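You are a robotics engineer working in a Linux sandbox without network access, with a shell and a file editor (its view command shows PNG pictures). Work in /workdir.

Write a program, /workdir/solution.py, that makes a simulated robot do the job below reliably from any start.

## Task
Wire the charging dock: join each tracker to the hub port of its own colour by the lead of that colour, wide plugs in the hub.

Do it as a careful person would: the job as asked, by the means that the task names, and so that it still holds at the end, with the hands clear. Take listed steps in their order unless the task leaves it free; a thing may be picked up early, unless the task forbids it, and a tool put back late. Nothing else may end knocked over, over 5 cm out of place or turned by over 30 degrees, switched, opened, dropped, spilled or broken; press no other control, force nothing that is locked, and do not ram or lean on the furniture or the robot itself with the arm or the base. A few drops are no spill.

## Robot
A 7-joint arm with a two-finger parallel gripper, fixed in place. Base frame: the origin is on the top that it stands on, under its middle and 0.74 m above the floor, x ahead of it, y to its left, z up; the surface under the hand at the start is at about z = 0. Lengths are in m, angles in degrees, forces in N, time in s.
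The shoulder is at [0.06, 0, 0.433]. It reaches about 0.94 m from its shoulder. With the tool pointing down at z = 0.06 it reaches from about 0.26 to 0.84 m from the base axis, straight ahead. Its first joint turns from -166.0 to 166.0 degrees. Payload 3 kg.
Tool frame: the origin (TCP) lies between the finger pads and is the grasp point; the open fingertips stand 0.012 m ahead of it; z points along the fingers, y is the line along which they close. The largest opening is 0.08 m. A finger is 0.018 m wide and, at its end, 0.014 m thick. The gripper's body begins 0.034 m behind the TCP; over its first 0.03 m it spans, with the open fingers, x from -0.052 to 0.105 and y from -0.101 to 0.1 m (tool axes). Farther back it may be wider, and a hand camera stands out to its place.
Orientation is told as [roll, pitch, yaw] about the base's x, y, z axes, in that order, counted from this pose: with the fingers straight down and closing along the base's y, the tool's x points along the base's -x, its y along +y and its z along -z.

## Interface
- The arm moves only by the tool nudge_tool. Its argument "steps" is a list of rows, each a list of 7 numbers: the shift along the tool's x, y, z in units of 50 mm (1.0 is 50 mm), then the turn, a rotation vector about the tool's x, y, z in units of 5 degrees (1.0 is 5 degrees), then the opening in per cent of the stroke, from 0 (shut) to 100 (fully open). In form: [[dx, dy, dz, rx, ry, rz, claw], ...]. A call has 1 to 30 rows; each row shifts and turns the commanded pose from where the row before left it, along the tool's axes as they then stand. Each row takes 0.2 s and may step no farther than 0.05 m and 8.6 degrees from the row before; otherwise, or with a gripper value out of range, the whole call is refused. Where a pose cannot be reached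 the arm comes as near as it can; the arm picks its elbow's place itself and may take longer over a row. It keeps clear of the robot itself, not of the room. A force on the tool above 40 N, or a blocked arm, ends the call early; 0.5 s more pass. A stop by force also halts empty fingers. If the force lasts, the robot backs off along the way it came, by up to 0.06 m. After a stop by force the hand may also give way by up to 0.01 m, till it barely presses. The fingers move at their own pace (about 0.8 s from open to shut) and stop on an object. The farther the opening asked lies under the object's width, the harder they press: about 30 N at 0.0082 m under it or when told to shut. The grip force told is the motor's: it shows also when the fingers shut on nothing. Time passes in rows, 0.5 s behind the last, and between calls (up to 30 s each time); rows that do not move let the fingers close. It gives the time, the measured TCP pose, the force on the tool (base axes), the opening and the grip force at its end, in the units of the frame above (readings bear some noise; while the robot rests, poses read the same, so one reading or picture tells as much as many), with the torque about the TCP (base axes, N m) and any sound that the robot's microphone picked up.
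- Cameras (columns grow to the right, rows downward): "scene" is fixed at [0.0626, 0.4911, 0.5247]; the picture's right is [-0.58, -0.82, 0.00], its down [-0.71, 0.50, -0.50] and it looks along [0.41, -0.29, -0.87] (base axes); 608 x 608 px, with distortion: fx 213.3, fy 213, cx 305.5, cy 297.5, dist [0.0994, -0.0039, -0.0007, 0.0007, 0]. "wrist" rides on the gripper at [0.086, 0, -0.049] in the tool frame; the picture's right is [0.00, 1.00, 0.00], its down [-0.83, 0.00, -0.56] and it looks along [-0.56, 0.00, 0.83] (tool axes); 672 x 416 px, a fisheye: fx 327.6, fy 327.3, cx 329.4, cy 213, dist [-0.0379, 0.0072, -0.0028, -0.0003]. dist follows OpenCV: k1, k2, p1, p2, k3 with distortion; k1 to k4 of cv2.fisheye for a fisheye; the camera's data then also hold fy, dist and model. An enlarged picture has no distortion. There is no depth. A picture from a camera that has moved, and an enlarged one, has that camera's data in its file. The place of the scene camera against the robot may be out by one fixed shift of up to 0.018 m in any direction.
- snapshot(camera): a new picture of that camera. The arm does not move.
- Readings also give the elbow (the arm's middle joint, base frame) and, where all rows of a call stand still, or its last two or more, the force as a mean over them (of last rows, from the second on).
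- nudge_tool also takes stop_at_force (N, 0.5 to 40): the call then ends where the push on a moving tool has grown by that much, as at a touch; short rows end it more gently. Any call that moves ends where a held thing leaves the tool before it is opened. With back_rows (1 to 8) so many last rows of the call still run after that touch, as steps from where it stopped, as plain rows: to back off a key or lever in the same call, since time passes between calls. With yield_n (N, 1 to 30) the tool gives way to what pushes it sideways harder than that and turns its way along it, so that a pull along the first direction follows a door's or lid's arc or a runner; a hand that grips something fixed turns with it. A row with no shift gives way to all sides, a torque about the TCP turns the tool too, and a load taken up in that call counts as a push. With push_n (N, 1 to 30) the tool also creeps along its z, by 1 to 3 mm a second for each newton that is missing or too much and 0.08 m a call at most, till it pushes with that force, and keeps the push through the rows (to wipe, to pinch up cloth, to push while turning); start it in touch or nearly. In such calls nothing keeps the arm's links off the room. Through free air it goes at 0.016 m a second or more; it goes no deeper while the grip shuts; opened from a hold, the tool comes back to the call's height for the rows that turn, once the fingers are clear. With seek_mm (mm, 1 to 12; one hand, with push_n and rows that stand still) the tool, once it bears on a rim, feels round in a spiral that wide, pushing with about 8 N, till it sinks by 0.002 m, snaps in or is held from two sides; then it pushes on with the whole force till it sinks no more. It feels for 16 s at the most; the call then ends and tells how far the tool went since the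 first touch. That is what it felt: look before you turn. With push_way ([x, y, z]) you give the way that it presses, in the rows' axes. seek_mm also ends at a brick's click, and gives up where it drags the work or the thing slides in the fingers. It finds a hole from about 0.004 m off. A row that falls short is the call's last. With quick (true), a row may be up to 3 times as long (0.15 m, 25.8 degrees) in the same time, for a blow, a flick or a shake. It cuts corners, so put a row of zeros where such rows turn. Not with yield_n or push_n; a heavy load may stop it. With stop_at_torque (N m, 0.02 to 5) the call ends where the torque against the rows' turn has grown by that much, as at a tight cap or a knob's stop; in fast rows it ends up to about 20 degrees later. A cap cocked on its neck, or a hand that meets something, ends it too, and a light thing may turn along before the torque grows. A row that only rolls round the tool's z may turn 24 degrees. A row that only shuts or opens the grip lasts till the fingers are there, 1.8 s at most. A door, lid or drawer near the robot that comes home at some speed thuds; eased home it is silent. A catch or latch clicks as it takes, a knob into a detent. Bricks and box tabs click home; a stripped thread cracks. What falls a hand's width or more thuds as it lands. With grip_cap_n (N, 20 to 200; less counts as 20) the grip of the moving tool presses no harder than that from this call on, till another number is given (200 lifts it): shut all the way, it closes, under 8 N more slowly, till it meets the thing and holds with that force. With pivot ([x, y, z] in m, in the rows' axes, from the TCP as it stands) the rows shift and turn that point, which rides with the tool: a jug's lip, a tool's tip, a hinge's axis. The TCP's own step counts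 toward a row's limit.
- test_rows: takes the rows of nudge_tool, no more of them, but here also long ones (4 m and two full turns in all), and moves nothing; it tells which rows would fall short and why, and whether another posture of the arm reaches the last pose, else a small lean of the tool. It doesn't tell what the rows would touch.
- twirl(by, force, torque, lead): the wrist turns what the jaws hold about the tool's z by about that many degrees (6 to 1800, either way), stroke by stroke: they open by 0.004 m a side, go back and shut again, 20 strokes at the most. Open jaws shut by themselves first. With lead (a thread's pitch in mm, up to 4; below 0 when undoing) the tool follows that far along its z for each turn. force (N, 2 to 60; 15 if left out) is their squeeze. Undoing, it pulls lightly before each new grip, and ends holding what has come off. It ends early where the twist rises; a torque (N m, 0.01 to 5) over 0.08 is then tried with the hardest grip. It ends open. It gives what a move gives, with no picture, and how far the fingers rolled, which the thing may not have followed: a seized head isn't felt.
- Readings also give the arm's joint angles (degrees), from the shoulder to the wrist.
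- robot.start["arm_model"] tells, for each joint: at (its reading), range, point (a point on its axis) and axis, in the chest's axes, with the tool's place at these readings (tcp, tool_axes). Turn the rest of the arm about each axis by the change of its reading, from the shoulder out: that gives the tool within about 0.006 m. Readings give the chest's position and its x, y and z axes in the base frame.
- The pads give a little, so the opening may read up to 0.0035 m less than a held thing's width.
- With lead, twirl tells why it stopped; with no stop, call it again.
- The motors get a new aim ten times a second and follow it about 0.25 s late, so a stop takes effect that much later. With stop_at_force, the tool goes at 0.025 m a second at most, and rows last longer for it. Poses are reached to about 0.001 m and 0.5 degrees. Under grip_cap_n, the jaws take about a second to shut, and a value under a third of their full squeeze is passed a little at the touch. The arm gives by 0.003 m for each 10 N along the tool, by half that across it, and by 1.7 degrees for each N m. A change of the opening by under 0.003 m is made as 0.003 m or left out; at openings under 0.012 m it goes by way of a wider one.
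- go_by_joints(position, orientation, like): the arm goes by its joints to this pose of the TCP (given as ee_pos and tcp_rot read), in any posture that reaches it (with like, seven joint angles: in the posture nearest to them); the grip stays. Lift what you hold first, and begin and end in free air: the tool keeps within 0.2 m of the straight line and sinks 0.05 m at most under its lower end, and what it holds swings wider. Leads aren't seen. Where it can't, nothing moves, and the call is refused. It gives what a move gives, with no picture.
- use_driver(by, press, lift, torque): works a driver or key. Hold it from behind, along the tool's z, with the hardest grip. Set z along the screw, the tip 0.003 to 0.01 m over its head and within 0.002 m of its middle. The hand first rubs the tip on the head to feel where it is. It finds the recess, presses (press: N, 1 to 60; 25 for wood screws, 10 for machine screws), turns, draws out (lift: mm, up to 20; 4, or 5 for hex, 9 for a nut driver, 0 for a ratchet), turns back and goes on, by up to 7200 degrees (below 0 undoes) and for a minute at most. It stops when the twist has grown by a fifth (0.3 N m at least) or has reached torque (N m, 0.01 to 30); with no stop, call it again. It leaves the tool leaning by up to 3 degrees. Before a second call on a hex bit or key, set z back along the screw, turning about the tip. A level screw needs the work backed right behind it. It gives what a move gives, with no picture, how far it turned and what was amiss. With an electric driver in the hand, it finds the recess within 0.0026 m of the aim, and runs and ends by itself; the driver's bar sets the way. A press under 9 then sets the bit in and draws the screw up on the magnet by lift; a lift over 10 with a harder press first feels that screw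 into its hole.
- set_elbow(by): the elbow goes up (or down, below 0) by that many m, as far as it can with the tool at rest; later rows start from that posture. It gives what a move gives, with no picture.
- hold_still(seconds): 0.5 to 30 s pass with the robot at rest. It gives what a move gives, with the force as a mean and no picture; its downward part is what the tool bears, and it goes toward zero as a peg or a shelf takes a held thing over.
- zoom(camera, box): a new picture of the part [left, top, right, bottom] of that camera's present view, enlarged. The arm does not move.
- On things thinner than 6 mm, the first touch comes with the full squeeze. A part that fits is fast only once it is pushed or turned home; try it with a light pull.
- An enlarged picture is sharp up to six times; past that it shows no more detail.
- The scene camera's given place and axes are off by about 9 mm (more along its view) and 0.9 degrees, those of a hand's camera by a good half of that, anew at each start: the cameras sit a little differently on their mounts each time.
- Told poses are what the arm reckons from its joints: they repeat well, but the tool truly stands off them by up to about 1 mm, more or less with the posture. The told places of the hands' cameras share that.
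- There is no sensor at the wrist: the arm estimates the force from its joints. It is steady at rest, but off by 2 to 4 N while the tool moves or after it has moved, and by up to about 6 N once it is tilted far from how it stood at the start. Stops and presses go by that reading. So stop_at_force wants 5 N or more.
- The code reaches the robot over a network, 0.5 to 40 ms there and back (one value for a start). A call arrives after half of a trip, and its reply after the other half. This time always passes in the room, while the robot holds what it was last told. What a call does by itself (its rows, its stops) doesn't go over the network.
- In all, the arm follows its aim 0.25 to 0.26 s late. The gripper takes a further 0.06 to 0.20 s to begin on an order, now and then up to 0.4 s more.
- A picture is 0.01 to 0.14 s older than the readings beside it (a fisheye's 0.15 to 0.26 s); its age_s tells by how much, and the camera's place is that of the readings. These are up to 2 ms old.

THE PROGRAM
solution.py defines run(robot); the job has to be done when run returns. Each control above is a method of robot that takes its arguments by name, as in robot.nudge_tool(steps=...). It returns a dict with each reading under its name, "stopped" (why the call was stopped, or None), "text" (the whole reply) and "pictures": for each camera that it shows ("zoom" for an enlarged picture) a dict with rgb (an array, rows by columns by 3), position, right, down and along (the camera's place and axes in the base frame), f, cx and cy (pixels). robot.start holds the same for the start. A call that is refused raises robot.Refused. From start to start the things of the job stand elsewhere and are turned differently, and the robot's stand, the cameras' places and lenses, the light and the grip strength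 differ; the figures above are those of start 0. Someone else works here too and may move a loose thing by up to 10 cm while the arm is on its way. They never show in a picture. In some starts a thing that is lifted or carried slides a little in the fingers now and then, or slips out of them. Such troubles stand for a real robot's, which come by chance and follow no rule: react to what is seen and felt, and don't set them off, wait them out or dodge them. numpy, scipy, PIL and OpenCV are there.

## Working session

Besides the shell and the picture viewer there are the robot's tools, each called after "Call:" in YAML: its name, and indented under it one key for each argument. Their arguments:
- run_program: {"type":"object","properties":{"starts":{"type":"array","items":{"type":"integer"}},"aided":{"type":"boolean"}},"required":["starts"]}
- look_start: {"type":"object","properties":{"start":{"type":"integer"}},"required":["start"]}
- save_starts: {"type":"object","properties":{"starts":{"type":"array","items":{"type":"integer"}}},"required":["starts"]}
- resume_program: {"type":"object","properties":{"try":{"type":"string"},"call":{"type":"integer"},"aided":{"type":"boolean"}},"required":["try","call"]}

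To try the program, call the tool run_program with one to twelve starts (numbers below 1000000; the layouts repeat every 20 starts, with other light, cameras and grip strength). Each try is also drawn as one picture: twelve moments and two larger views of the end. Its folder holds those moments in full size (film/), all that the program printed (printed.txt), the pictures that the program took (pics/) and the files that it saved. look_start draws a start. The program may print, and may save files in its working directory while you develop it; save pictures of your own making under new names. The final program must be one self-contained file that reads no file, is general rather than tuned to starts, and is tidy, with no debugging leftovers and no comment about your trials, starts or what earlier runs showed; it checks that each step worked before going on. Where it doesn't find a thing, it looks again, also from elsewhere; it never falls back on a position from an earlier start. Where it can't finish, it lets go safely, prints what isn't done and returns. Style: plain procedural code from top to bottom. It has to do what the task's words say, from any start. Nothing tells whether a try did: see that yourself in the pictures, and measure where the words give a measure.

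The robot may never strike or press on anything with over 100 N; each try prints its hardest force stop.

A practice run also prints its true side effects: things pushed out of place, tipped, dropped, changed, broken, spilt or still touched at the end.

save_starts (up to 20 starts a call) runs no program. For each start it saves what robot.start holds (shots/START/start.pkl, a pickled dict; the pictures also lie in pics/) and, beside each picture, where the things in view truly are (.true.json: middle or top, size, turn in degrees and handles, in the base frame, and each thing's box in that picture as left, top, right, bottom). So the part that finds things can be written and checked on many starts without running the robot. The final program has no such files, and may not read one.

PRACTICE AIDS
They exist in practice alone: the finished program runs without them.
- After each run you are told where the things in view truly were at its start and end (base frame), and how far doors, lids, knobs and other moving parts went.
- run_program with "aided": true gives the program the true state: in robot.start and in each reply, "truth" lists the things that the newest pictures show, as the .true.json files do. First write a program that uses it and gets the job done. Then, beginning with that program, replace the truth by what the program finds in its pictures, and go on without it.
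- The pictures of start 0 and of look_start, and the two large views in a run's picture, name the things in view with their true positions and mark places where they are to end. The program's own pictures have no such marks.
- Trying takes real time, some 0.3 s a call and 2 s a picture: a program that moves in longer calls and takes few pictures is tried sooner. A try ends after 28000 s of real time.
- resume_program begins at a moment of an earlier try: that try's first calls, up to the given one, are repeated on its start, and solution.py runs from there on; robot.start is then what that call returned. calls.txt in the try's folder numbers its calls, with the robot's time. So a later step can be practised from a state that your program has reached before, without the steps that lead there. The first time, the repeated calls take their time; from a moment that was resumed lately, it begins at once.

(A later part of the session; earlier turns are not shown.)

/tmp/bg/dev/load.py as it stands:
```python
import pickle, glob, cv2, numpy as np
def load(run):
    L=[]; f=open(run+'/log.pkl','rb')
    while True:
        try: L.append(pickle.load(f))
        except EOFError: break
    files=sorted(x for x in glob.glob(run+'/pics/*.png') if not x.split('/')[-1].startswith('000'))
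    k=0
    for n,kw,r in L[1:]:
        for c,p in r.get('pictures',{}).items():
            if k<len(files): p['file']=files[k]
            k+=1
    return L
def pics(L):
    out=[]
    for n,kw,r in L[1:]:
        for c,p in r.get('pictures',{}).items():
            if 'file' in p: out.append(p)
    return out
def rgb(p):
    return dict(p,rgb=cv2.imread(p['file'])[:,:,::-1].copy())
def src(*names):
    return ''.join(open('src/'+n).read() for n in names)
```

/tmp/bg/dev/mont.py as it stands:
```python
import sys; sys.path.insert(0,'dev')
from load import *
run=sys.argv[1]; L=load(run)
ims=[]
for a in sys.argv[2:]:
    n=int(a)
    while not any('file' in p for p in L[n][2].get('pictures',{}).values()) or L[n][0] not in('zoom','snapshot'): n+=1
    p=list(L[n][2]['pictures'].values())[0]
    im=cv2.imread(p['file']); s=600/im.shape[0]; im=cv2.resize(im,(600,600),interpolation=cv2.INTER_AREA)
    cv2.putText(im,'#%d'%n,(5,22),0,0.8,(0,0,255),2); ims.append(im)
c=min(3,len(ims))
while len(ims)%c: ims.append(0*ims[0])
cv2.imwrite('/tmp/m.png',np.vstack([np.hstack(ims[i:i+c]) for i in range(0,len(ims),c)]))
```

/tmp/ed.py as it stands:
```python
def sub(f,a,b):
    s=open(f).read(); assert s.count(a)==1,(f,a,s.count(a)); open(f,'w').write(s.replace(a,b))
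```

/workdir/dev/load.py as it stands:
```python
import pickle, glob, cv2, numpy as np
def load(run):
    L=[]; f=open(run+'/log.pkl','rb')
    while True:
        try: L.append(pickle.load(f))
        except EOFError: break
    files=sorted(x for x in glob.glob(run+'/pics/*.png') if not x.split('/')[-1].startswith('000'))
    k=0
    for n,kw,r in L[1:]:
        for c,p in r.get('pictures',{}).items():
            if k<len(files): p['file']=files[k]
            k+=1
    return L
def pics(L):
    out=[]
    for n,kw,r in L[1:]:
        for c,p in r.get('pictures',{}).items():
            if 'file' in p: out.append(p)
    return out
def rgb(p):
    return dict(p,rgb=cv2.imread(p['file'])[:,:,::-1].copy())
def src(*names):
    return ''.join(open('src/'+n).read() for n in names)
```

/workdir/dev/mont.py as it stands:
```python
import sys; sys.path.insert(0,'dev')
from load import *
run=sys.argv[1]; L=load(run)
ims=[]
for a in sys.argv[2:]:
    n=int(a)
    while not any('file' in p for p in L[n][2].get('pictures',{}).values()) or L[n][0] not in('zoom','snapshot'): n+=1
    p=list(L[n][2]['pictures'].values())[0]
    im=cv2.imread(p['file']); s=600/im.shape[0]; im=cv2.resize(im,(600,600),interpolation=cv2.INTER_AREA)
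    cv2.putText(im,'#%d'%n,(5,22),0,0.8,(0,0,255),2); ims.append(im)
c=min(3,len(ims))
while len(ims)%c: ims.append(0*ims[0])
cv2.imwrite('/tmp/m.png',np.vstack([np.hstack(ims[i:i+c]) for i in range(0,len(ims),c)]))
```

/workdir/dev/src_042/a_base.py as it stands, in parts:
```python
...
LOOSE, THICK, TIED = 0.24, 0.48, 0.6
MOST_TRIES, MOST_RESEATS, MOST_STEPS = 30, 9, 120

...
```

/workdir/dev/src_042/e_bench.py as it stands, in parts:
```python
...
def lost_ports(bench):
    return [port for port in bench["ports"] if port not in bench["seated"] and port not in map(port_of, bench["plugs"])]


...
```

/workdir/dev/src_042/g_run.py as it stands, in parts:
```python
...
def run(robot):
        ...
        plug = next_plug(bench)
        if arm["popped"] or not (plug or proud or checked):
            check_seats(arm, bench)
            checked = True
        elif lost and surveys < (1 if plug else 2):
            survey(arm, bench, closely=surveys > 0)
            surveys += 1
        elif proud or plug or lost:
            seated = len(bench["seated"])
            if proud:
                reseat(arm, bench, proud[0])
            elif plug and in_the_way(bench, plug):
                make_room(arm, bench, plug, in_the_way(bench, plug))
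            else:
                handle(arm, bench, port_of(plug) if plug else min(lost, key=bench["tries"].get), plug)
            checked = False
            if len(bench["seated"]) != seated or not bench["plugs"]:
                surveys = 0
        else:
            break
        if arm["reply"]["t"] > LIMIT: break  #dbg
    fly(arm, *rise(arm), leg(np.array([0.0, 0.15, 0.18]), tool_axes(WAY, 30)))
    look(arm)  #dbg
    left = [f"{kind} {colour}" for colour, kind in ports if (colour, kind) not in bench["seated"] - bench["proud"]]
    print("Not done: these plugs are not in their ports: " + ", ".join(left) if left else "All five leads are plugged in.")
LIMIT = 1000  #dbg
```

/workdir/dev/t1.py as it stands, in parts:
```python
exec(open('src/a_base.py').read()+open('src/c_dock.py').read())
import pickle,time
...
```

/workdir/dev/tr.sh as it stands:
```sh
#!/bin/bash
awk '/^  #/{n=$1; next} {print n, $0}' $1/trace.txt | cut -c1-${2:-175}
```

```bash
cd /workdir; grep -E "#64[0-9]|#5[89]" runs/042_start264/trace.txt | cut -c1-150 | tail -32; python3 dev/mont.py runs/042_start264 101 115 134 188 295 463 471 558 623
```

```text
  #58 80.1 [0.333, 0.4192, 0.1283] [0.1, 25.7, 90.0] F [2.6, 0.2, 0.2] w 0.0264 0.0 [48, 35, 12, 117, -24, 54, -12]  
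  #59 zoom {'camera': 'wrist', 'box': [165, 5, 495, 335]}
  #580 859.8 [0.021, 0.4941, 0.0907] [0.2, 20.0, 78.5] F [-1.2, -0.6, -1.0] w 0.0127 0.0 [65, 41, 27, 120, -20, 44, 27]  
  #581 863.8 [0.0211, 0.4941, 0.0146] [0.1, 20.0, 78.6] F [1.6, -1.3, 0.9] w 0.0127 0.0 [68, 52, 22, 114, -24, 39, 28]  stopped in row 16: the force o
  #582 864.9 [0.0211, 0.4941, 0.0146] [0.2, 20.0, 78.6] F [1.2, -1.7, 1.3] w 0.0019 33.8 [68, 52, 22, 114, -24, 39, 28]  
  #583 871.4 [0.098, 0.4539, 0.1154] [0.2, 20.0, 78.6] F [0.5, 0.0, -0.6] w 0.0014 33.9 [56, 33, 27, 129, -20, 43, 19]  
  #584 878.0 [0.2011, 0.4145, 0.1506] [0.2, 20.0, 78.6] F [1.4, -0.2, 0.4] w 0.0014 34.3 [45, 25, 25, 134, -19, 46, 7]  
  #585 884.3 [0.2967, 0.4149, 0.0415] [0.2, 20.0, 78.6] F [0.4, -0.6, 1.0] w 0.0014 33.7 [45, 44, 15, 120, -28, 40, 4]  
  #586 885.2 [0.2967, 0.4148, 0.0414] [0.2, 20.0, 78.6] F [0.5, -0.1, 0.5] w 0.0125 0.1 [45, 44, 15, 120, -28, 40, 4]  
  #587 887.1 [0.2966, 0.4209, 0.0903] [0.1, 19.9, 78.6] F [1.5, -0.4, 0.0] w 0.0264 0.0 [43, 38, 18, 122, -25, 44, 2]  
  #588 889.2 [0.0234, 0.5086, 0.1218] [-0.2, 32.1, 89.6] F [3.0, -1.8, -0.8] w 0.0264 0.1 [67, 45, 29, 106, -19, 68, 17]  
  #589 zoom {'camera': 'wrist', 'box': [165, 5, 495, 335]}
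  #590 890.8 [0.024, 0.5086, 0.1218] [-0.2, 32.0, 89.6] F [2.9, -2.0, -1.0] w 0.0264 0.0 [67, 45, 29, 106, -19, 68, 17]  
  #591 zoom {'camera': 'wrist', 'box': [165, 5, 495, 335]}
  #592 892.4 [0.0241, 0.5086, 0.1228] [-0.2, 32.0, 89.6] F [1.0, -2.6, -0.4] w 0.0264 0.1 [66, 45, 29, 106, -19, 68, 17]  
  #593 zoom {'camera': 'wrist', 'box': [165, 5, 495, 335]}
  #594 893.9 [0.0241, 0.5085, 0.1227] [0.3, 31.7, 90.4] F [-0.7, -1.7, 0.1] w 0.0264 0.1 [66, 45, 29, 107, -20, 67, 16]  
  #595 zoom {'camera': 'wrist', 'box': [165, 5, 495, 335]}
  #596 895.6 [0.0245, 0.5093, 0.1227] [-0.2, 32.0, 89.6] F [0.0, -1.6, 0.8] w 0.0264 0.1 [67, 45, 29, 106, -19, 68, 17]  
  #597 zoom {'camera': 'wrist', 'box': [165, 5, 495, 335]}
  #598 897.2 [0.0239, 0.5085, 0.1229] [-0.2, 32.0, 89.6] F [0.8, -1.8, -1.2] w 0.0264 0.1 [66, 45, 29, 106, -19, 68, 17]  
  #599 zoom {'camera': 'wrist', 'box': [165, 5, 495, 335]}
  #640 947.2 [0.3539, 0.3676, 0.1416] [0.0, 22.0, 89.9] F [2.1, -2.3, 0.4] w 0.0264 0.1 [38, 28, 16, 127, -28, 48, -13]  
  #641 zoom {'camera': 'wrist', 'box': [140, 0, 520, 380]}
  #642 949.9 [0.5652, 0.3675, 0.1414] [0.1, 22.0, 89.8] F [2.0, -1.1, -1.5] w 0.0264 0.0 [31, 45, 11, 95, -29, 59, -32]  
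  #643 zoom {'camera': 'wrist', 'box': [140, 0, 520, 380]}
  #644 952.2 [0.3747, 0.422, 0.1805] [-0.5, 30.1, 89.7] F [2.2, -2.0, -0.2] w 0.0264 0.0 [43, 33, 16, 110, -26, 67, -14]  
  #645 snapshot {'camera': 'wrist'}
```

View /tmp/m.png

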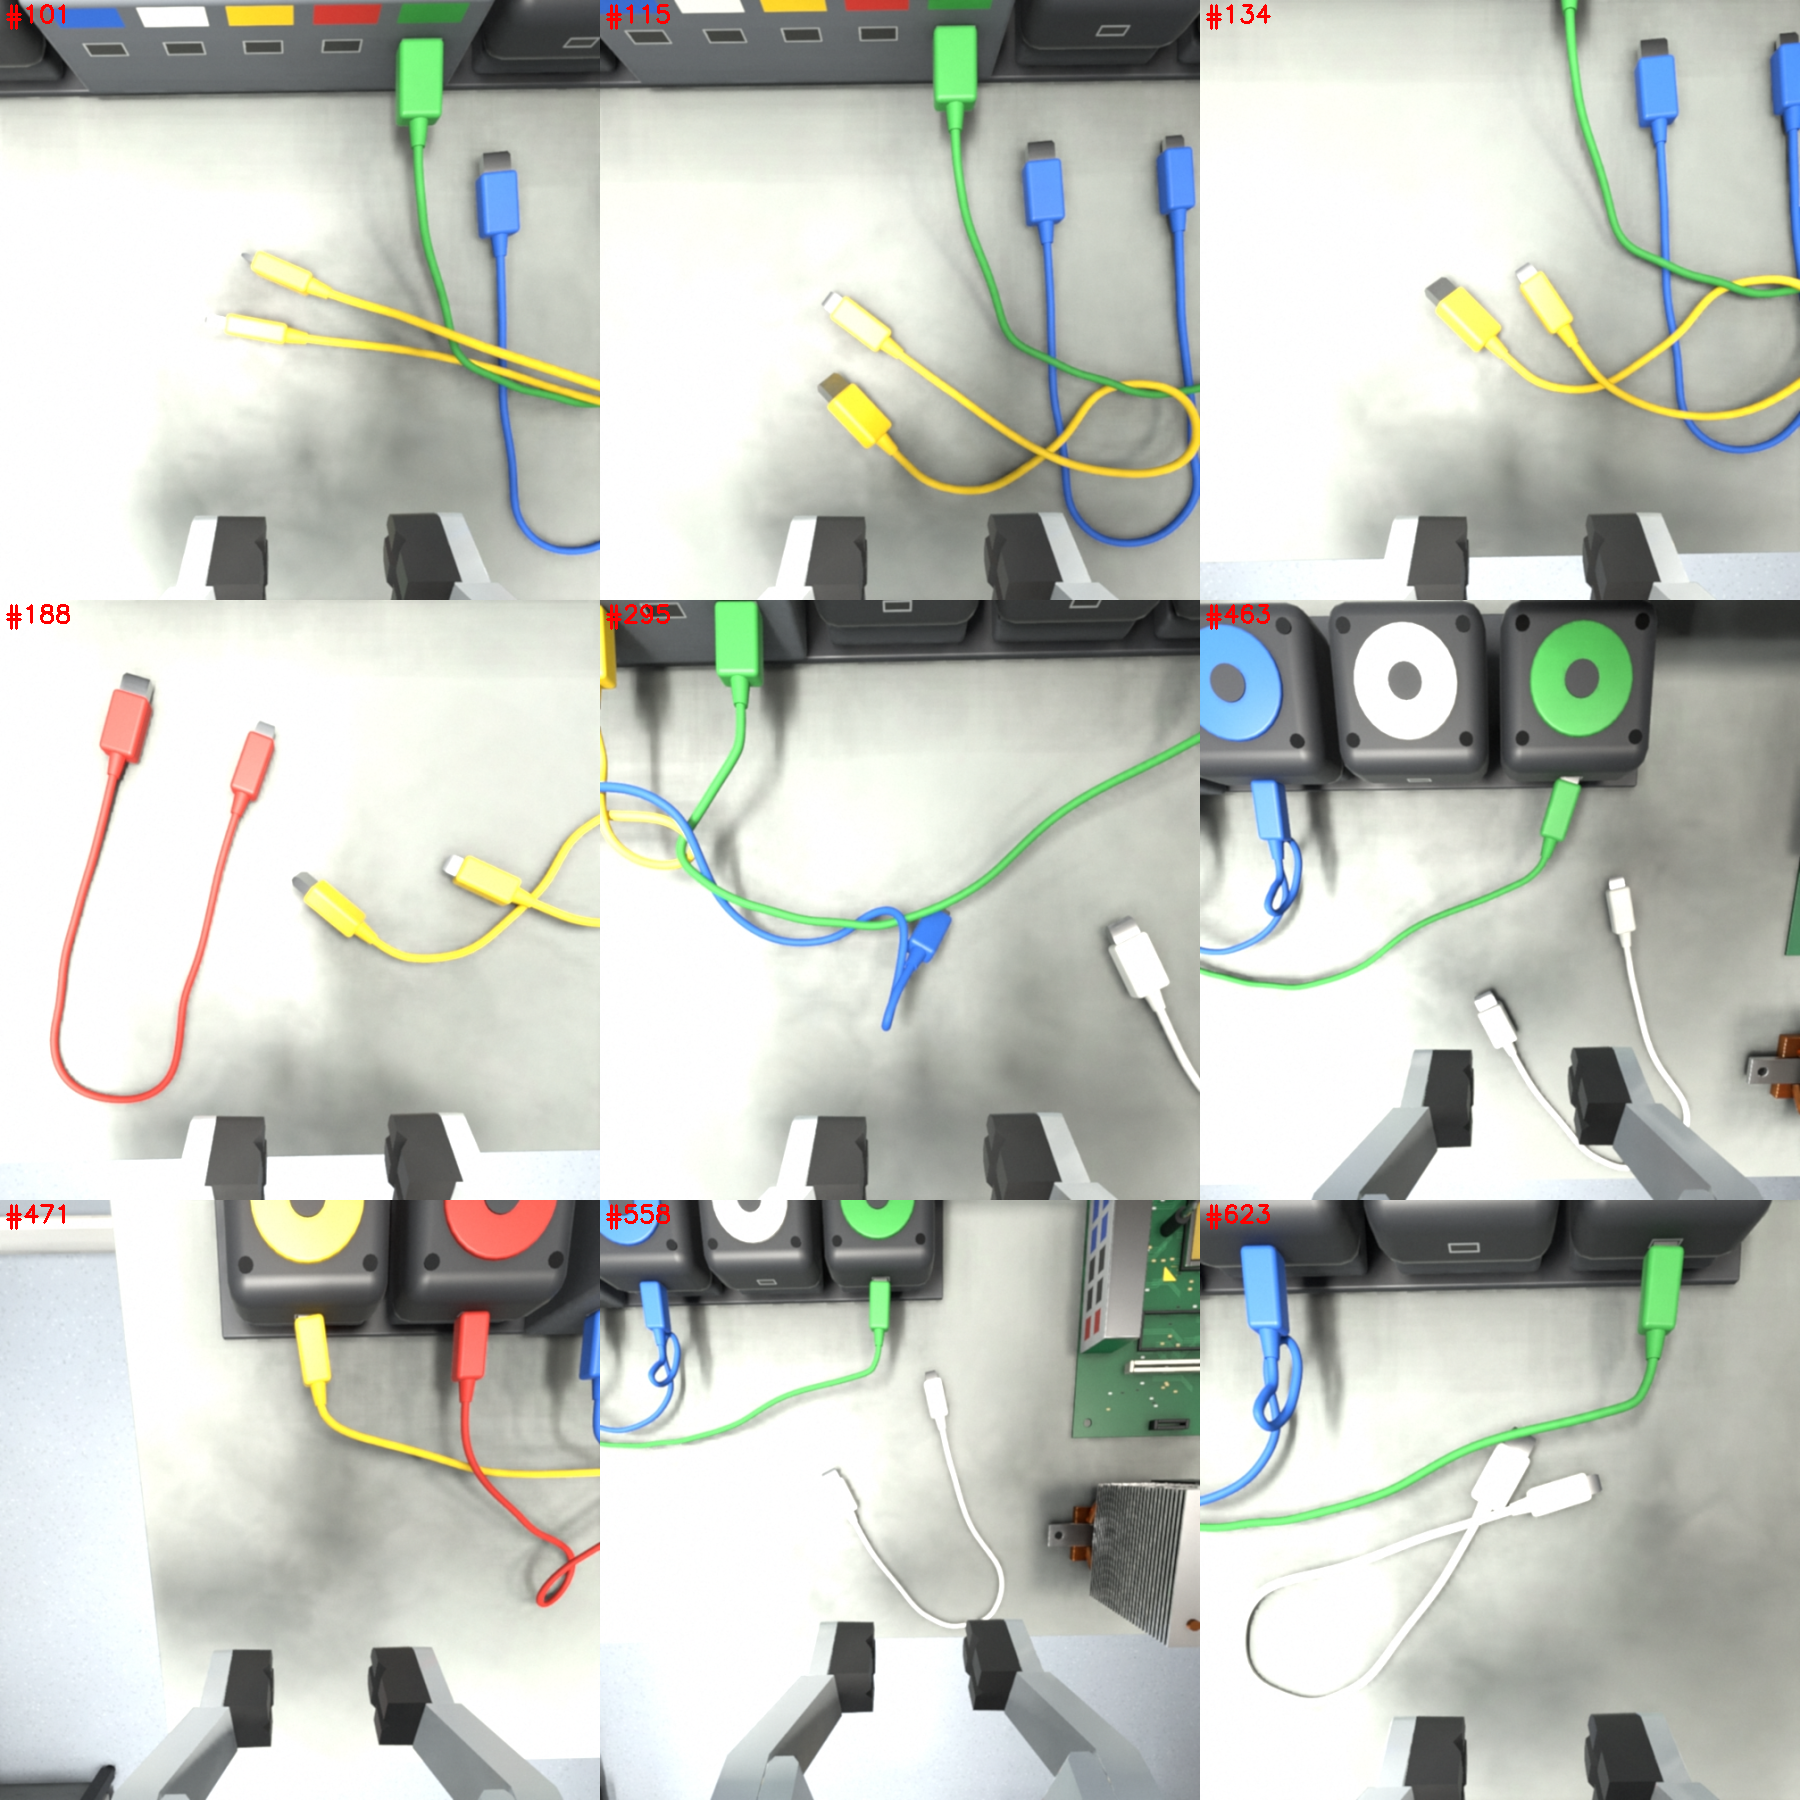

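```bash
cd /workdir; cat src/e_bench.py; sed -n '/#600 /,/#616 /p' runs/042_start264/trace.txt | cut -c1-120;  sed -n '/#471 /,/#495 /p' runs/042_start264/trace.txt | cut -c1-120
```

```text
# ---------------------------------------------------------------- keeping track of the bench

def missing(bench, colour):
    return [kind for kind in TIP if (colour, kind) not in bench["seated"]]


def seats(bench, colour):
    return [bench["ports"][colour, kind] for kind in TIP if (colour, kind) in bench["seated"]]


def port_of(plug):
    return plug["colour"], plug["kind"]


def mate_of(port):
    return port[0], "wide" if port[1] == "narrow" else "narrow"


def lost_ports(bench):
    return [port for port in bench["ports"] if port not in bench["seated"] and port not in map(port_of, bench["plugs"])]


@functools.lru_cache(maxsize=None)
def map_points():
    columns, rows = np.meshgrid(np.arange(MAP_SHAPE[1]), np.arange(MAP_SHAPE[0]))
    return np.stack([MAP_CORNER[0] + columns * MAP_CELL, MAP_CORNER[1] + rows * MAP_CELL, 0 * rows + 0.003], -1)


def plainly_seen(view, evidence, point, margin):
    """Whether a place on the bench lies in the picture with that much room round it, and not behind the hand."""
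    pixels = project(view, point + margin * box_corners((-1, 1), (0, 1), (0,)))
    ahead = project(view, point + margin * WAY)
    return in_picture(view, np.vstack([pixels, ahead])).all() and sample(evidence["clear"], pixels).min() > 0.5


def update_plugs(bench, view, evidence, colour):
    """Merge what a picture shows of a colour's loose plugs with what was known of them."""
    kinds = missing(bench, colour)
    fresh = [plug for plug in find_plugs(view, evidence, colour, seats(bench, colour))
             if plainly_seen(view, evidence, plug["pose"][:3], 0.012) and abs(plug["pose"][0]) < 0.40 and plug["pose"][1] < 0.29]
    older = [plug for plug in bench["plugs"] if plug["colour"] == colour and not plainly_seen(view, evidence, plug["pose"][:3], 0.02)]
    for plug in older:
        plug["score"] = min(plug["score"], 0.7)
    kept = []
    for plug in sorted(fresh + older, key=lambda p: -p["score"]):
        if len(kept) < len(kinds) and all(np.linalg.norm(plug["pose"][:2] - other["pose"][:2]) > 0.011 for other in kept):
            kept.append(plug)
    kept.sort(key=lambda p: -p["wideness"])
    if len(kept) == 1 and kept[0]["wideness"] < 0:
        kinds = kinds[-1:]
    for plug, kind in zip(kept, kinds):
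        plug["kind"] = kind
    bench["plugs"] = [plug for plug in bench["plugs"] if plug["colour"] != colour] + kept


def look_down(arm, bench, x, y, height, size):
    """Take a picture from straight above a place and enter the leads and plugs in it: (view, evidence)."""
    camera_to(arm, np.array([x, y, height]), WAY, np.clip(np.degrees(np.arctan2(y + 0.01, height)), 22, 32))
    view = look(arm, size, (330, 170))
    evidence = bench_evidence(view)
    pixels = project(view, map_points())
    seen = in_picture(view, pixels) & (sample(evidence["clear"], pixels) > 0.9)
    for colour in COLOURS:
        bench["map"][colour][seen] = sample(evidence["cords"][colour], pixels[seen]) > 0.55
        if missing(bench, colour):
            update_plugs(bench, view, evidence, colour)
    return view, evidence


def along_the_dock(arm, bench, count):
    """Places spread along the row of ports, the nearer end first."""
    places = np.linspace(min(bench["ports"].values()) + 0.03, max(bench["ports"].values()), count)
    return places if arm["pos"][0] < places.mean() else places[::-1]


def survey(arm, bench, closely=False):
    """Look over the whole bench in front of the dock."""
    bench["plugs"] = []
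    if not closely:
        for x in along_the_dock(arm, bench, 3):
            look_down(arm, bench, x, 0.14, 0.27, 330)
    else:
        for y in (0.06, 0.17):
            for x in along_the_dock(arm, bench, 4):
                look_down(arm, bench, 1.15 * x, y, 0.21, 320)
    print("survey", [(p["colour"][0] + p["kind"][0], round(p["score"], 2), *(p["pose"][:2] * 1000).round().astype(int).tolist(), round((np.degrees(p["pose"][3]) + 270) % 360 - 180)) for p in bench["plugs"]])  #dbg


def inspect(arm, bench, plug):
    """Look at a plug from right above: (plug, view, evidence), or None where it isn't there any more."""
    for _ in range(3):
        place = plug["pose"][:3]
        x, y, _ = place - 0.025 * heading(plug["pose"][3])
        view, evidence = look_down(arm, bench, x, np.clip(y, 0.075, 0.19), 0.21, 330)
        near = [other for other in bench["plugs"]
                if other["colour"] == plug["colour"] and plainly_seen(view, evidence, other["pose"][:3], 0.012)
                and (other["kind"] == plug["kind"] or np.linalg.norm(other["pose"][:3] - place) < 0.025)]
        if not near:
            return None
        plug = min(near, key=lambda other: np.linalg.norm(other["pose"][:3] - place) + 0.03 * (other["kind"] != plug["kind"]))
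        if np.linalg.norm(plug["pose"][:3] - place) < 0.025:
            break
    return plug, view, evidence


def guess_plug(arm, bench, port):
    """Follow the cord of a plug that doesn't show from its other end, and take the plug to lie where the cord is lost to view.

    Gives (plug, view, evidence), or None where the other end isn't known either."""
    ends = [plug["pose"] for plug in bench["plugs"] if port_of(plug) == mate_of(port)]
    if mate_of(port) in bench["seated"]:
        ends = [home_pose(bench, mate_of(port))]
    if not ends:
        return None
    end = ends[0]
    middle = np.mean(np.r_[map_points()[bench["map"][port[0]] > 0, 0], end[0]])
    x, y, _ = (np.clip(middle, end[0] - 0.1, end[0] + 0.1), 0.12, 0) + 0.025 * heading(2.0 * bench["tries"][port])
    view, evidence = look_down(arm, bench, x, y, 0.27, 400)
    places, directions, _ = follow_cord(view, evidence, port[0], end, lying, CORD_LENGTH, gap=0.15)
    pose = np.r_[places[-1, :2] - COLLAR_END * heading(directions[-1])[:2], LYING_Z, directions[-1]]
    return {"colour": port[0], "kind": port[1], "pose": pose, "score": 0.0, "on edge": False, "wideness": 0.0,
            "hidden cord": min(CORD_LENGTH - CORD_STEP * len(places), 0.08)}, view, evidence


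def home_pose(bench, port):
    return np.array([bench["ports"][port], SEATED_Y, PORT_Z, WAY_YAW])


def judge_seat(view, evidence, bench, port):
    """Enter whether a picture from above shows this plug in its port, and whether it stands proud or askew. Gives its pose.

    The more often it was pressed again, the more of that is put down to the picture and to the pull of its cord."""
    home, fits = home_pose(bench, port), []
    for turn in (0, -0.2, 0.2):
        score, pose = fit_plug(view, evidence[port[0]], plug_outline(*BODY[port[1]]), home + (-SEATED_Y * turn, 0, 0, turn),
                               (0.0007, 0.003, 0.04))
        fits.append((score - abs(turn) / 2, pose))
    score, pose = max(fits, key=lambda fit: fit[0])
    askew = pose[3] - WAY_YAW
    print("seat", *port, round(score, 2), ((pose - home) * 1000).round(1))  #dbg
    bench["seated"].discard(port)
    bench["proud"].discard(port)
    if score > 0.45 and abs(pose[0] + pose[1] * askew - home[0]) < 0.003 and pose[1] < TIP[port[1]] + 0.001:
        bench["seated"].add(port)
        bench["plugs"] = [plug for plug in bench["plugs"] if port_of(plug) != port]
        pressed = bench["reseated"][port]
        if pose[1] > min(bench["limits"][port], SEATED_Y + 0.0012 + 0.0009 * pressed) or abs(askew) > 0.12 + 0.06 * pressed:
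            bench["proud"].add(port)
    return pose


def look_at_seat(arm, bench, port):
    return judge_seat(*look_down(arm, bench, bench["ports"][port], 0.06, 0.21, 380), bench, port)


def confirm_seat(arm, bench, port):
    """Look at a plug that was just pushed, and note how far out it may show from now on. It isn't home before it has snapped."""
    bench["seated"].add(port)
    if arm["snapped"]:
        bench["limits"][port] = SEATED_Y + 0.003
    pose = look_at_seat(arm, bench, port)
    if port not in bench["proud"]:
        bench["limits"][port] = np.clip(pose[1], SEATED_Y - 0.0008, SEATED_Y + 0.0005) + 0.0025


def check_seats(arm, bench):
    """Look at every plug that should be seated, and once more from right above at those that don't seem to be."""
    ports, places = sorted(bench["seated"]), along_the_dock(arm, bench, 3)
    for x in places:
        near = [port for port in ports if places[np.abs(places - bench["ports"][port]).argmin()] == x]
        if near:
            view, evidence = look_down(arm, bench, x, 0.035, 0.22, 380)
            for port in near:
                judge_seat(view, evidence, bench, port)
    for port in ports:
        if port not in bench["seated"] - bench["proud"]:
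            look_at_seat(arm, bench, port)
    arm["popped"] = False


# ---------------------------------------------------------------- choosing the next plug

def covering(bench, colour, place):
    """How much the lead of that colour, once plugged in, would be in the way of taking a plug at this place."""
    a, b = bench["ports"][colour, "wide"], bench["ports"][colour, "narrow"]
    share = np.linspace(0, 1, 60)
    bow = np.c_[a + (b - a) * np.interp(share, (0, 0.14, 0.4, 0.6, 0.86, 1), (0, 0.02, 0.35, 0.65, 0.98, 1)),
                np.interp(share, (0, 0.4, 0.5, 0.6, 1), (0, 0.14, 0.155, 0.14, 0))]
    x, y = place[:2]
    beneath = np.exp(-(min(abs(x - a), abs(x - b)) / 0.035) ** 2) * np.interp(y, (0.05, 0.09), (1.5, 0))
    return np.exp(-(np.linalg.norm(bow - (x, y), axis=1).min() / 0.02) ** 2) + beneath


def in_bight(bench, colour, place):
    """Whether a place lies between the two strands of a lead whose ends are both loose."""
    corners = [(plug["pose"][:3] - back * heading(plug["pose"][3]))[:2]
               for plug in bench["plugs"] if plug["colour"] == colour for back in (0, CORD_LENGTH / 2)]
    return len(corners) == 4 and cv2.pointPolygonTest(cv2.convexHull(np.float32(corners)), tuple(map(float, place[:2])), False) > 0


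def overlap(bench, plug, colour):
    """1 where the lead of that colour lies over this plug's cord close behind it, -1 where it passes beneath, else 0.

    The upper cord shows in a gap of the lower one."""
    middle = (plug["pose"][:2] - 0.04 * heading(plug["pose"][3])[:2] - MAP_CORNER) / MAP_CELL
    own, other = (cv2.getRectSubPix(bench["map"][name], (141, 141), middle.round().tolist()) for name in (plug["colour"], colour))
    own_gaps, other_gaps = (cv2.morphologyEx(part, cv2.MORPH_BLACKHAT, cv2.getStructuringElement(cv2.MORPH_ELLIPSE, (25, 25)))
                            for part in (own, other))
    cells = (other * own_gaps - own * other_gaps)[25:-25, 25:-25].sum()
    return np.sign(cells) * (abs(cells) > 5)


def first_end_price(bench, plug):
    """The trouble of beginning a lead with this plug: its mate should not come to lie under the port, nor far across it.

    A narrow mate near the dock is easily rolled onto its edge by a cord that is led across it."""
    price = 3 * (plug["on edge"] and bench["tries"][port_of(plug)] > 0)
    for mate in bench["plugs"]:
        if port_of(mate) == mate_of(port_of(plug)):
            port, side = bench["ports"][port_of(plug)], np.sign(mate["pose"][0] - plug["pose"][0])
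            gap, span = side * (mate["pose"][0] - port), side * (bench["ports"][port_of(mate)] - port)
            price += 2 * np.exp(-(gap / 0.045) ** 2) + (gap < 0) * (1.5 * (span > 0) - 6 * gap) + np.interp(gap, (-0.16, -0.11), (5, 0))
            price += (mate["kind"] == "narrow" and gap < -0.03) * np.interp(mate["pose"][1], (0.08, 0.12), (3, 0))
    near = np.linalg.norm(map_points()[::2, ::2] - plug["pose"][:3], axis=-1) < 0.018
    return price + sum(layer[::2, ::2][near].sum() for name, layer in bench["map"].items() if name != plug["colour"]) / 40


def held_back(bench, plug):
    """Whether a narrow plug waits for its wide mate, which is under way. Were it plugged in first, their cord would keep its twist."""
    mate = mate_of(port_of(plug))
    return plug["kind"] == "narrow" and mate not in bench["seated"] and 0 < bench["tries"][mate] < bench["patience"][mate]


def next_plug(bench):
    """Lead by lead from the hub outward, since finished leads crowd the bench before the hub.

    A plug that was just moved comes first. One that gives trouble waits, and so does a lead that another one lies on."""
    left = [plug for plug in bench["plugs"] if bench["tries"][port_of(plug)] < MOST_TRIES and not held_back(bench, plug)]
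    pinned = {lower for upper, lower in bench["overlaps"] if not seats(bench, upper)}

    def rank(plug):
        colour, tries = plug["colour"], bench["tries"][port_of(plug)]
        return (port_of(plug) != bench["moved"], tries // 5 + (tries > 0 and plug["score"] < 0.5),
                -len(seats(bench, colour)), colour in pinned, abs(bench["middles"][colour]), first_end_price(bench, plug))

    return min(left, key=rank, default=None)


def in_the_way(bench, plug):
    """A plug to lay aside before this one is plugged in: one that its lead would snare, or one that lies under its port."""
    colour, port = plug["colour"], bench["ports"][port_of(plug)]
    others = [other for other in bench["plugs"] if bench["tries"][port_of(other)] < 2]
    snared = [other for other in others
              if other["colour"] != colour and in_bight(bench, colour, other["pose"]) and overlap(bench, other, colour) < 0]
    beneath = [other for other in others if port_of(other) != port_of(plug) and abs(other["pose"][0] - port) < 0.042
               and other["pose"][1] < (0.085 if other["colour"] == colour else 0.05 * ("wide" in (plug["kind"], other["kind"])))]
    return next(iter(snared + beneath), None)
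  #600 898.7 [0.0237, 0.509, 0.1221] [0.2, 32.4, 90.3] F [1.4, -2.7, -0.5] w 0.0264 0.1 [67, 45, 29, 106, -19, 68, 16]  
  #601 zoom {'camera': 'wrist', 'box': [165, 5, 495, 335]}
  #602 900.3 [0.0235, 0.5088, 0.1218] [0.2, 32.0, 90.0] F [1.2, -1.9, -1.2] w 0.0264 0.0 [66, 45, 29, 106, -19, 68, 17] 
  #603 zoom {'camera': 'wrist', 'box': [165, 5, 495, 335]}
  #604 901.8 [0.0235, 0.5088, 0.1218] [0.2, 32.0, 90.0] F [1.2, -1.9, -1.4] w 0.0264 0.0 [66, 45, 29, 106, -19, 68, 17] 
  #605 zoom {'camera': 'wrist', 'box': [165, 5, 495, 335]}
  #606 903.5 [0.0234, 0.509, 0.123] [0.2, 32.0, 90.0] F [2.4, -2.6, -2.0] w 0.0264 0.2 [66, 45, 29, 106, -19, 68, 17]  
  #607 zoom {'camera': 'wrist', 'box': [165, 5, 495, 335]}
  #608 905.1 [0.0244, 0.5086, 0.123] [0.2, 32.0, 90.0] F [2.3, -2.4, 0.0] w 0.0264 0.1 [66, 45, 29, 106, -19, 68, 16]  
  #609 zoom {'camera': 'wrist', 'box': [165, 5, 495, 335]}
  #610 906.6 [0.0243, 0.5085, 0.123] [-0.2, 31.6, 89.8] F [1.2, -0.5, -0.3] w 0.0264 0.1 [66, 45, 29, 107, -20, 67, 17] 
  #611 zoom {'camera': 'wrist', 'box': [165, 5, 495, 335]}
  #612 908.2 [0.0234, 0.509, 0.1216] [-0.2, 32.1, 89.8] F [2.0, -2.4, -0.1] w 0.0264 0.1 [67, 45, 29, 106, -20, 68, 17] 
  #613 zoom {'camera': 'wrist', 'box': [165, 5, 495, 335]}
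  #614 910.5 [0.143, 0.3676, 0.142] [0.1, 21.8, 89.9] F [1.5, -1.6, 0.1] w 0.0264 0.1 [48, 21, 28, 144, -22, 42, 6]  
  #615 zoom {'camera': 'wrist', 'box': [140, 0, 520, 380]}
seat green narrow 0.92 [  0.6   0.7   0.  -65.5]
  #616 913.3 [0.3546, 0.3674, 0.1429] [-0.2, 22.1, 89.8] F [0.7, -0.1, -1.2] w 0.0264 0.0 [37, 28, 17, 127, -29, 48, -13
  #471 zoom {'camera': 'wrist', 'box': [140, 0, 520, 380]}
seat yellow narrow 0.46 [ -1.7   0.1   0.  212.2]
  #472 726.0 [0.5643, 0.4622, 0.185] [0.1, 28.9, 89.8] F [0.2, -1.3, 0.8] w 0.0259 0.0 [37, 58, 16, 66, -32, 83, -29]  
  #473 zoom {'camera': 'wrist', 'box': [165, 5, 495, 335]}
  #474 728.5 [0.3541, 0.4625, 0.1846] [-0.4, 28.9, 89.7] F [0.2, -1.5, 1.2] w 0.0259 0.1 [41, 37, 23, 105, -28, 70, -10]
  #475 zoom {'camera': 'wrist', 'box': [165, 5, 495, 335]}
  #476 731.1 [0.1425, 0.4619, 0.1848] [-0.1, 29.3, 89.9] F [1.2, -0.5, 0.4] w 0.0259 0.0 [48, 31, 34, 120, -22, 66, 8]  
  #477 zoom {'camera': 'wrist', 'box': [165, 5, 495, 335]}
survey [('wn', 0.84, -301, 66, 12)]
  #478 733.1 [0.1085, 0.393, 0.1324] [0.2, 22.1, 89.9] F [1.1, -0.5, 1.8] w 0.0259 0.1 [46, 27, 34, 139, -26, 44, 13]  
  #479 zoom {'camera': 'wrist', 'box': [170, 10, 490, 330]}
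  #480 735.1 [0.2702, 0.3921, 0.1318] [0.0, 21.8, 90.0] F [1.6, 0.0, -0.3] w 0.0259 0.1 [37, 29, 25, 131, -31, 47, -2]  
  #481 zoom {'camera': 'wrist', 'box': [170, 10, 490, 330]}
  #482 737.3 [0.4325, 0.393, 0.1312] [0.0, 22.1, 90.0] F [-0.8, -0.7, -0.4] w 0.0259 0.0 [31, 38, 19, 112, -33, 54, -16]
  #483 zoom {'camera': 'wrist', 'box': [170, 10, 490, 330]}
  #484 739.6 [0.5931, 0.3919, 0.1326] [0.0, 22.1, 90.0] F [0.4, -2.0, 0.4] w 0.0259 0.1 [29, 53, 15, 83, -32, 64, -31]  
  #485 zoom {'camera': 'wrist', 'box': [170, 10, 490, 330]}
  #486 741.4 [0.5933, 0.4797, 0.1236] [-0.1, 31.1, 89.4] F [1.7, -1.9, 0.1] w 0.0259 0.1 [45, 84, 10, 26, -29, 95, -37] 
  #487 zoom {'camera': 'wrist', 'box': [170, 10, 490, 330]}
  #488 743.9 [0.4304, 0.4875, 0.1222] [-0.1, 32.0, 90.2] F [1.0, -2.3, 0.4] w 0.0259 0.1 [47, 54, 14, 83, -29, 75, -17] 
  #489 zoom {'camera': 'wrist', 'box': [170, 10, 490, 330]}
  #490 746.2 [0.2699, 0.4873, 0.1227] [-0.1, 32.0, 90.2] F [1.3, -0.5, 0.0] w 0.0259 0.1 [52, 44, 20, 103, -26, 69, -3] 
  #491 zoom {'camera': 'wrist', 'box': [170, 10, 490, 330]}
  #492 748.3 [0.1079, 0.4884, 0.1228] [0.3, 32.1, 90.0] F [0.9, -1.6, -1.3] w 0.0259 0.0 [60, 42, 26, 111, -21, 66, 10] 
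  #493 zoom {'camera': 'wrist', 'box': [170, 10, 490, 330]}
survey [('wn', 0.82, -301, 66, 13)]
  #494 750.1 [0.1132, 0.3935, 0.1326] [0.1, 22.2, 90.0] F [0.4, -0.1, 0.7] w 0.0259 0.0 [52, 25, 28, 139, -22, 43, 10]  
  #495 zoom {'camera': 'wrist', 'box': [140, 0, 520, 380]}
```

```bash
cd /workdir; dev/tr.sh runs/042_start298 | cut -c1-150 | tail -n +6 | grep -v "seat .* 0\.[789]" | head -120; dev/tr.sh runs/042_start294 | cut -c1-150 | sed -n '/white narrow/,$p' | head -50
```

```text
#20 survey [('rw', 0.85, 128, 162, 4), ('rn', 0.79, 68, 158, 3), ('yw', 0.88, 125, 37, -27), ('yn', 0.78, 72, 65, -27), ('gw', 0.7, -8, 110, 25), ('gn
#26 survey [('rw', 0.7, 128, 161, 2), ('rn', 0.7, 69, 158, 3), ('yw', 0.7, 125, 37, -23), ('gw', 0.7, -8, 109, 25), ('gn', 0.7, -63, 86, 23), ('bw', 0
#28 ===== green narrow 0.97 [-62.8  86.4] 23 False -0.51
#29 grip body at 0 tilt 25 turn 0 roll 0 open 18 run-in 0 out [0. 0.] price 0.05 refused 0
#34 in hand narrow 0.59 [ 0.2 -0.   0.   0.4  0.  -0.1] 0.61 [  0.2   0.6  -0.7   2.5 -30.   -0.7]
#36 press False True 0.0114 [-0.9, 15.2, 0.7]
#47 survey [('rw', 0.86, 128, 161, 3), ('rn', 0.79, 69, 158, 3), ('yw', 0.87, 125, 36, -28), ('yn', 0.78, 72, 64, -27), ('gw', 0.7, -25, 105, 68), ('b
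#49 ===== green wide 0.99 [-24.9 104.7] 68 False 0.35
#50 grip body at 0 tilt 14 turn 0 roll 0 open 22 run-in 0 out [0. 0.] price 0.00 refused 0
#55 in hand wide 0.69 [-0.2  0.5  0.  19.7  0.  -0. ] 0.7 [ -0.2   1.1  -0.6  22.  -18.8  -0.3]
#57 press False True 0.015 [-0.5, 15.5, -2.9]
#68 survey [('rw', 0.85, 128, 162, 3), ('rn', 0.79, 68, 158, 3), ('yw', 0.88, 126, 37, -27), ('yn', 0.78, 72, 64, -27), ('bw', 0.7, -123, 109, 1), ('b
#72 ===== yellow wide 0.96 [125.5  37. ] -27 False 0.36
#73 grip body at 0 tilt 25 turn 0 roll 4 open 22 run-in 0 out [0. 0.] price 0.17 refused 0
#79 in hand wide 0.62 [ -0.   -1.    0.  -13.1   0.    0. ] 0.65 [  0.1  -0.7  -0.4 -21.6  -5.5  -0.2]
#81 press False True 0.015 [-3.2, 21.9, -0.5]
#82 short 5.3
#85 press True True 0.0048 [-2.6, 26.8, 1.8]
#90 seat yellow wide 0.69 [ 0.1 -0.2  0.   0.4]
#92 ===== yellow narrow 0.53 [ 2.6 39.7] -7 True -0.05
#94 ===== yellow narrow 0.0 [ 72.3 225.6] -171 False 0.0
#95 grip cord at -176 tilt 7 turn 161 roll 0 open 12 run-in 0 out [-28. -11.] price 4.87 refused 0
#97 arch 0.87 [0. 0. 3.]
#111 survey [('rw', 0.7, 127, 161, 4), ('rn', 0.53, 65, 163, 2), ('bw', 0.84, -122, 109, 1), ('bn', 0.84, -167, 115, 5), ('ww', 0.68, -226, 104, -6), 
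#113 ===== red wide 0.97 [128.8 161.8] 3 False 0.39
#114 grip collar at -23 tilt 7 turn 0 roll 0 open 12 run-in -2 out [0. 0.] price 0.50 refused 0
#121 in hand wide 0.83 [ 0.3  1.2  0.  14.9  0.  -0. ] 0.83 [ 0.3  1.2  0.2 15.3 -6.6  2. ]
#121 in hand narrow 0.53 [-1.5  1.6  0.   2.5  0.  17. ] 0.57 [  1.7  -1.8   4.1   5.8 116.1   3.3]
#123 press True True 0.0045 [-3.8, 26.5, 0.2]
#132 ===== red narrow 0.96 [ 21.  197.5] -135 False -0.37
#133 grip collar at -23 tilt 7 turn 0 roll 0 open 12 run-in -2 out [0. 0.] price 0.50 refused 0
#139 in hand narrow 0.71 [ 0.3  0.1  0.   2.1  0.  36.5] 0.73 [ 0.2 -0.3  0.5  3.6  6.7 13.4]
#141 press True True 0.0045 [1.0, 22.5, -1.7]
#148 ===== yellow narrow 0.58 [48.7 65.9] 36 False -0.58
#149 grip cord at -64 tilt 7 turn 13 roll 0 open 12 run-in 0 out [-41.  44.] price 4.35 refused 0
#151 arch 0.91 [-0.  0.  3.]
#156 put down [175.  60.] 52
#167 ===== yellow narrow 0.53 [ 88.2 242.6] -175 True -0.05
#168 grip any at -12 tilt 30 turn 15 roll 0 open 21 run-in 0 out [0. 0.] price 3.83 refused 2
#171 take failed 4.6 0.0
#175 ===== blue wide 0.97 [-122.2  109.1] 1 False 0.42
#176 grip body at -3 tilt 14 turn 0 roll 0 open 22 run-in 24 out [0. 0.] price 1.12 refused 0
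#183 in hand wide 0.55 [-0.3 21.5  0.  25.3  0.  -0. ] 0.5 [  0.   14.9   4.4  25.8 152.1   0.5]
#184 put down [-65. 145.] 17
#190 ===== blue wide 0.78 [-67.7 164.9] 14 False 0.22
#191 grip collar at -23 tilt 7 turn 0 roll 0 open 12 run-in -2 out [-9. 36.] price 0.50 refused 0
#199 in hand wide 0.48 [   1.     8.1    0.   -27.7    0.  -363.4] 0.81 [  -0.     1.5    7.2   -1.9  109.2 -328.5]
#199 in hand narrow 0.45 [   3.     7.6    0.    34.     0.  -379.2] 0.55 [  -0.5   -8.7   19.4   25.8  261.6 -291.3]
#201 press True True 0.0051 [2.3, 23.2, -1.8]
#212 survey [('bn', 0.8, -195, 59, -55), ('ww', 0.83, -228, 105, -2), ('wn', 0.85, -285, 119, -8)]
#214 ===== blue narrow 0.97 [-194.9   59.3] -55 False -0.46
#215 grip body at 0 tilt 14 turn 0 roll 8 open 18 run-in 0 out [0. 0.] price 0.24 refused 0
#220 in hand narrow 0.57 [  0.   -0.    0.  -19.5   0.   -0.1] 0.58 [  0.    0.   -0.1 -20.9   5.5  -0.4]
#222 press True True 0.0114 [-4.4, 15.7, -2.4]
#229 ===== white wide 0.89 [-227.5  105. ] -1 False 0.27
#230 grip collar at -23 tilt 7 turn 0 roll 0 open 12 run-in -2 out [ 0. 25.] price 0.50 refused 0
#238 in hand wide 0.77 [ -0.3   0.6   0.  -25.2   0.   25.7] 0.77 [ -0.3   0.3   0.4 -23.4   5.3  29.9]
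#238 in hand narrow 0.5 [ -2.4   1.    0.  -26.4   0.  -12. ] 0.54 [  1.4  -0.5   1.6 -23.3  58.2  -7.2]
#240 press True True 0.0048 [-0.3, 27.5, -2.7]
#253 survey [('yn', 0.42, -94, 128, 58), ('wn', 0.44, 36, 35, 10)]
#255 ===== white narrow 0.0 [-202.6  110.1] -70 False 0.0
#256 grip cord at -11 tilt 7 turn 0 roll 0 open 12 run-in 0 out [56. 21.] price 4.63 refused 0
#258 arch 0.72 [0. 0. 3.]
#263 put down [-170.   80.] -52
#270 ===== white narrow 0.94 [-166.6   83.8] -55 False -0.33
#271 grip body at 0 tilt 14 turn 0 roll 4 open 18 run-in 0 out [0. 0.] price 0.15 refused 0
#276 in hand narrow 0.51 [ 0.   0.2  0.  -1.6  0.   0.3] 0.6 [ -0.    0.1   0.2   1.7 -24.7   0.1]
#278 press True True 0.0114 [-1.2, 12.5, -1.2]
#285 ===== yellow narrow 0.0 [-48.3  51.5] 86 False 0.0
#286 grip cord at -176 tilt 7 turn -165 roll 0 open 12 run-in 0 out [22. 20.] price 8.65 refused 0
#288 arch 0.7 [-1.  0.  1.]
#291 take failed 4.0 0.0
#295 ===== yellow narrow 0.62 [-114.6   88.3] -126 False -0.29
#296 grip cord at -16 tilt 7 turn -32 roll 3 open 18 run-in 0 out [ 32. -12.] price 12.95 refused 0
#298 arch 0.86 [-0.  1. 10.]
#303 put down [-110.  170.] -52
#314 ===== yellow narrow 0.62 [-78.4 144.2] 173 False -0.05
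#315 grip body at -3 tilt 25 turn -20 roll 0 open 27 run-in 34 out [ -4. -33.] price 2.84 refused 4
#319 take failed 0.5 0.0
#325 ===== yellow narrow 0.59 [-91.7 107.9] -150 False -0.21
#326 grip body at 0 tilt 14 turn 0 roll 0 open 18 run-in 0 out [ 15. -26.] price 18.15 refused 3
#329 take failed 2.2 0.0096
#333 ===== yellow narrow 0.61 [-87.2  97.6] -151 True -0.05
#334 grip cord at -112 tilt 20 turn 167 roll 0 open 12 run-in 0 out [-29.  -8.] price 12.52 refused 0
#336 arch 0.88 [0. 0. 1.]
#339 take failed 3.2 0.0
#345 seat white wide 0.68 [ 1.1 -0.6  0.  53.5]
#345 seat yellow wide 0.69 [-0.2 -0.3  0.   8.7]
#347 seat red narrow 0.68 [ 0.4 -1.4  0.  17.8]
#351 ===== green narrow proud
#357 press False False 0.0045 [0.7, -0.6, 2.0]
#363 ===== yellow narrow 0.64 [-94.9 104.1] -159 False -0.25
#364 grip collar at -23 tilt 7 turn 0 roll 0 open 12 run-in -1 out [ 0. 25.] price 6.39 refused 0
#373 in hand narrow 0.43 [ 1.7  8.4  0.  29.8  0.  87.4] 0.74 [    0.6     1.4     4.3    39.    126.3 -1502.1]
#374 put down [-155.  170.] -52
#380 ===== yellow narrow 0.73 [-154.9  175.8] -59 True -0.09
#381 grip rolling at 0 tilt 9 turn 0 roll 16 open 13 run-in 0 out [0. 0.] price 0.96 refused 0
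#385 take failed 4.5
#388 ===== yellow narrow 0.73 [-154.9  176.8] -60 False -0.09
#389 grip body at 0 tilt 14 turn 0 roll 0 open 18 run-in 0 out [0. 0.] price 0.27 refused 0
#396 in hand narrow 0.56 [0.4 1.  0.  0.9 0.  0.2] 0.58 [  0.4   0.1   0.6   1.3 -52.9  -0.8]
#398 press True True 0.0114 [0.0, 12.9, -2.2]
#403 seat yellow narrow 0.62 [ 0.1  0.3  0.  13.4]
#405 seat red narrow 0.66 [-0.1 -1.5  0.  15.2]
#405 seat yellow narrow 0.61 [-0.4 -0.6  0.  12.6]
#407 seat white wide 0.68 [ 0.1 -1.1  0.   1.4]
#411 All five leads are plugged in.
#220 ===== white narrow 0.81 [-211.6   81.1] -68 False -0.38
#221 grip body at -5 tilt 14 turn -10 roll 8 open 22 run-in 0 out [0. 0.] price 2.40 refused 0
#226 in hand narrow 0.45 [ -0.1  -1.    0.  -34.3   0.    0.3] 0.6 [ -0.6  -3.5   3.6 -19.2  82.4   0.2]
#228 seek  2.5 [-0.0018, -0.0008, 0.0021]
#229 press False True 0.0111 [0.6, 23.2, 1.1]
#230 short 2.6
#236 seat white narrow 0.25 [-0.5 -1.   0.  26.6]
#238 seat green narrow 0.74 [ -0.2  -1.1   0.  -52.2]
#240 seat blue narrow 0.67 [  0.5  -1.2   0.  -39.1]
#240 seat blue wide 0.78 [  0.5  -1.7   0.  -11.3]
#240 seat green wide 0.87 [ -0.2  -1.5   0.  -10.1]
#240 seat red wide 0.73 [  0.2  -1.1   0.  -18.4]
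#240 seat white wide 0.74 [ 0.7 -1.3  0.  57.2]
#240 seat yellow wide 0.65 [ -0.   -0.    0.  -14.5]
#242 seat red narrow 0.61 [-0.5 -2.1  0.  23.6]
#242 seat yellow narrow 0.57 [-0.9 -0.6  0.  41. ]
#244 ===== white narrow 0.81 [-150.8   12.7] -38 False -0.3
#245 grip cord at -156 tilt 7 turn -22 roll 0 open 12 run-in 0 out [29. -6.] price 13.75 refused 0
#247 arch 0.73 [0. 0. 3.]
#257 ===== white narrow 0.86 [-134.3   31.7] -28 False -0.4
#259 ===== white narrow 0.87 [-134.    32.5] -28 False -0.29
#261 ===== white narrow 0.86 [-134.    32.4] -28 False -0.24
#262 grip cord at -16 tilt 7 turn 0 roll 0 open 12 run-in 0 out [28. 53.] price 15.96 refused 0
#264 arch 0.0 [ 0. -0.  1.]
#269 put down [-170.   80.] -52
#276 seat green narrow 0.75 [  0.7  -0.5   0.  -57.9]
#278 seat blue narrow 0.02 [  1.6  -6.9   0.  -73.2]
#278 seat blue wide 0.79 [ 0.7 -1.7  0.  -8.3]
#278 seat green wide 0.88 [-0.  -1.5  0.  -0.8]
#278 seat red wide 0.74 [  0.5  -1.    0.  -25.4]
#278 seat white wide 0.69 [ 0.9 -1.2  0.  46.3]
#278 seat yellow wide 0.66 [ 0.3 -0.1  0.  -9.5]
#280 seat red narrow 0.59 [-0.3 -1.4  0.  22.4]
#280 seat yellow narrow 0.57 [-0.5 -0.7  0.  39.1]
#282 seat blue narrow -0.0 [ -1.2 -15.1   0.  -64.4]
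#284 ===== white narrow 0.87 [-167.3   78.3] -49 False -0.17
#285 grip cord at -92 tilt 7 turn 4 roll 0 open 12 run-in 0 out [ 62. -33.] price 6.13 refused 0
#287 arch 0.76 [1. 1. 1.]
#290 take failed 2.8 0.0
#294 ===== blue narrow 0.93 [-163.8   52.8] -28 False -0.45
#295 grip body at -3 tilt 25 turn 10 roll 0 open 22 run-in 14 out [0. 0.] price 1.75 refused 0
#301 in hand narrow 0.61 [-0.7  0.3  0.  16.2  0.  -0.1] 0.67 [-0.6  0.   0.7  9.8  2.  -0. ]
#303 press True True 0.0115 [0.1, 11.7, -2.1]
#308 seat blue narrow 0.61 [ 0.2 -1.   0.   7.7]
#310 ===== white narrow 0.89 [-176.9   92.9] -62 False -0.33
#311 grip body at 0 tilt 14 turn -10 roll 8 open 22 run-in 0 out [0. 0.] price 0.37 refused 0
#316 in hand narrow 0.44 [ -1.   -0.1   0.  -10.6   0.    0. ] 0.53 [ -0.5  -1.8   3.9 -34.  -64.9  -0.3]
#318 seek snap -2.6 [-0.001, -0.0056, 0.0009]
#322 seat white narrow 0.97 [-0.2 -1.5  0.  25. ]
#324 seat green narrow 0.74 [  0.6  -0.8   0.  -61.9]
```

```bash
cd /workdir; python3 - <<'EOF'
import sys; sys.path.insert(0,'/tmp')
from ed import sub
sub('src/e_bench.py','''        if not near:
            return None
''','''        if not near:
            bench["plugs"] = [other for other in bench["plugs"] if other is not plug]
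            return None
''')
sub('src/e_bench.py','or None where it isn\'t there any more."""','or None where it isn\'t there any more, and then it is forgotten."""')
sub('src/g_run.py','''            seated = len(bench["seated"])
''','''            before = len(bench["seated"]), lost_ports(bench)
''')
sub('src/g_run.py','''if len(bench["seated"]) != seated or not bench["plugs"]:''','''if (len(bench["seated"]), lost_ports(bench)) != before or not bench["plugs"]:''')
sub('src/a_base.py','30, 9, 120','30, 9, 200')
sub('src/g_run.py','LIMIT = 1000','LIMIT = 1400')
EOF
python3 dev/mont.py runs/042_start264 426 477 479 481 491 493 556 574 576
```

```text
(no output)
```

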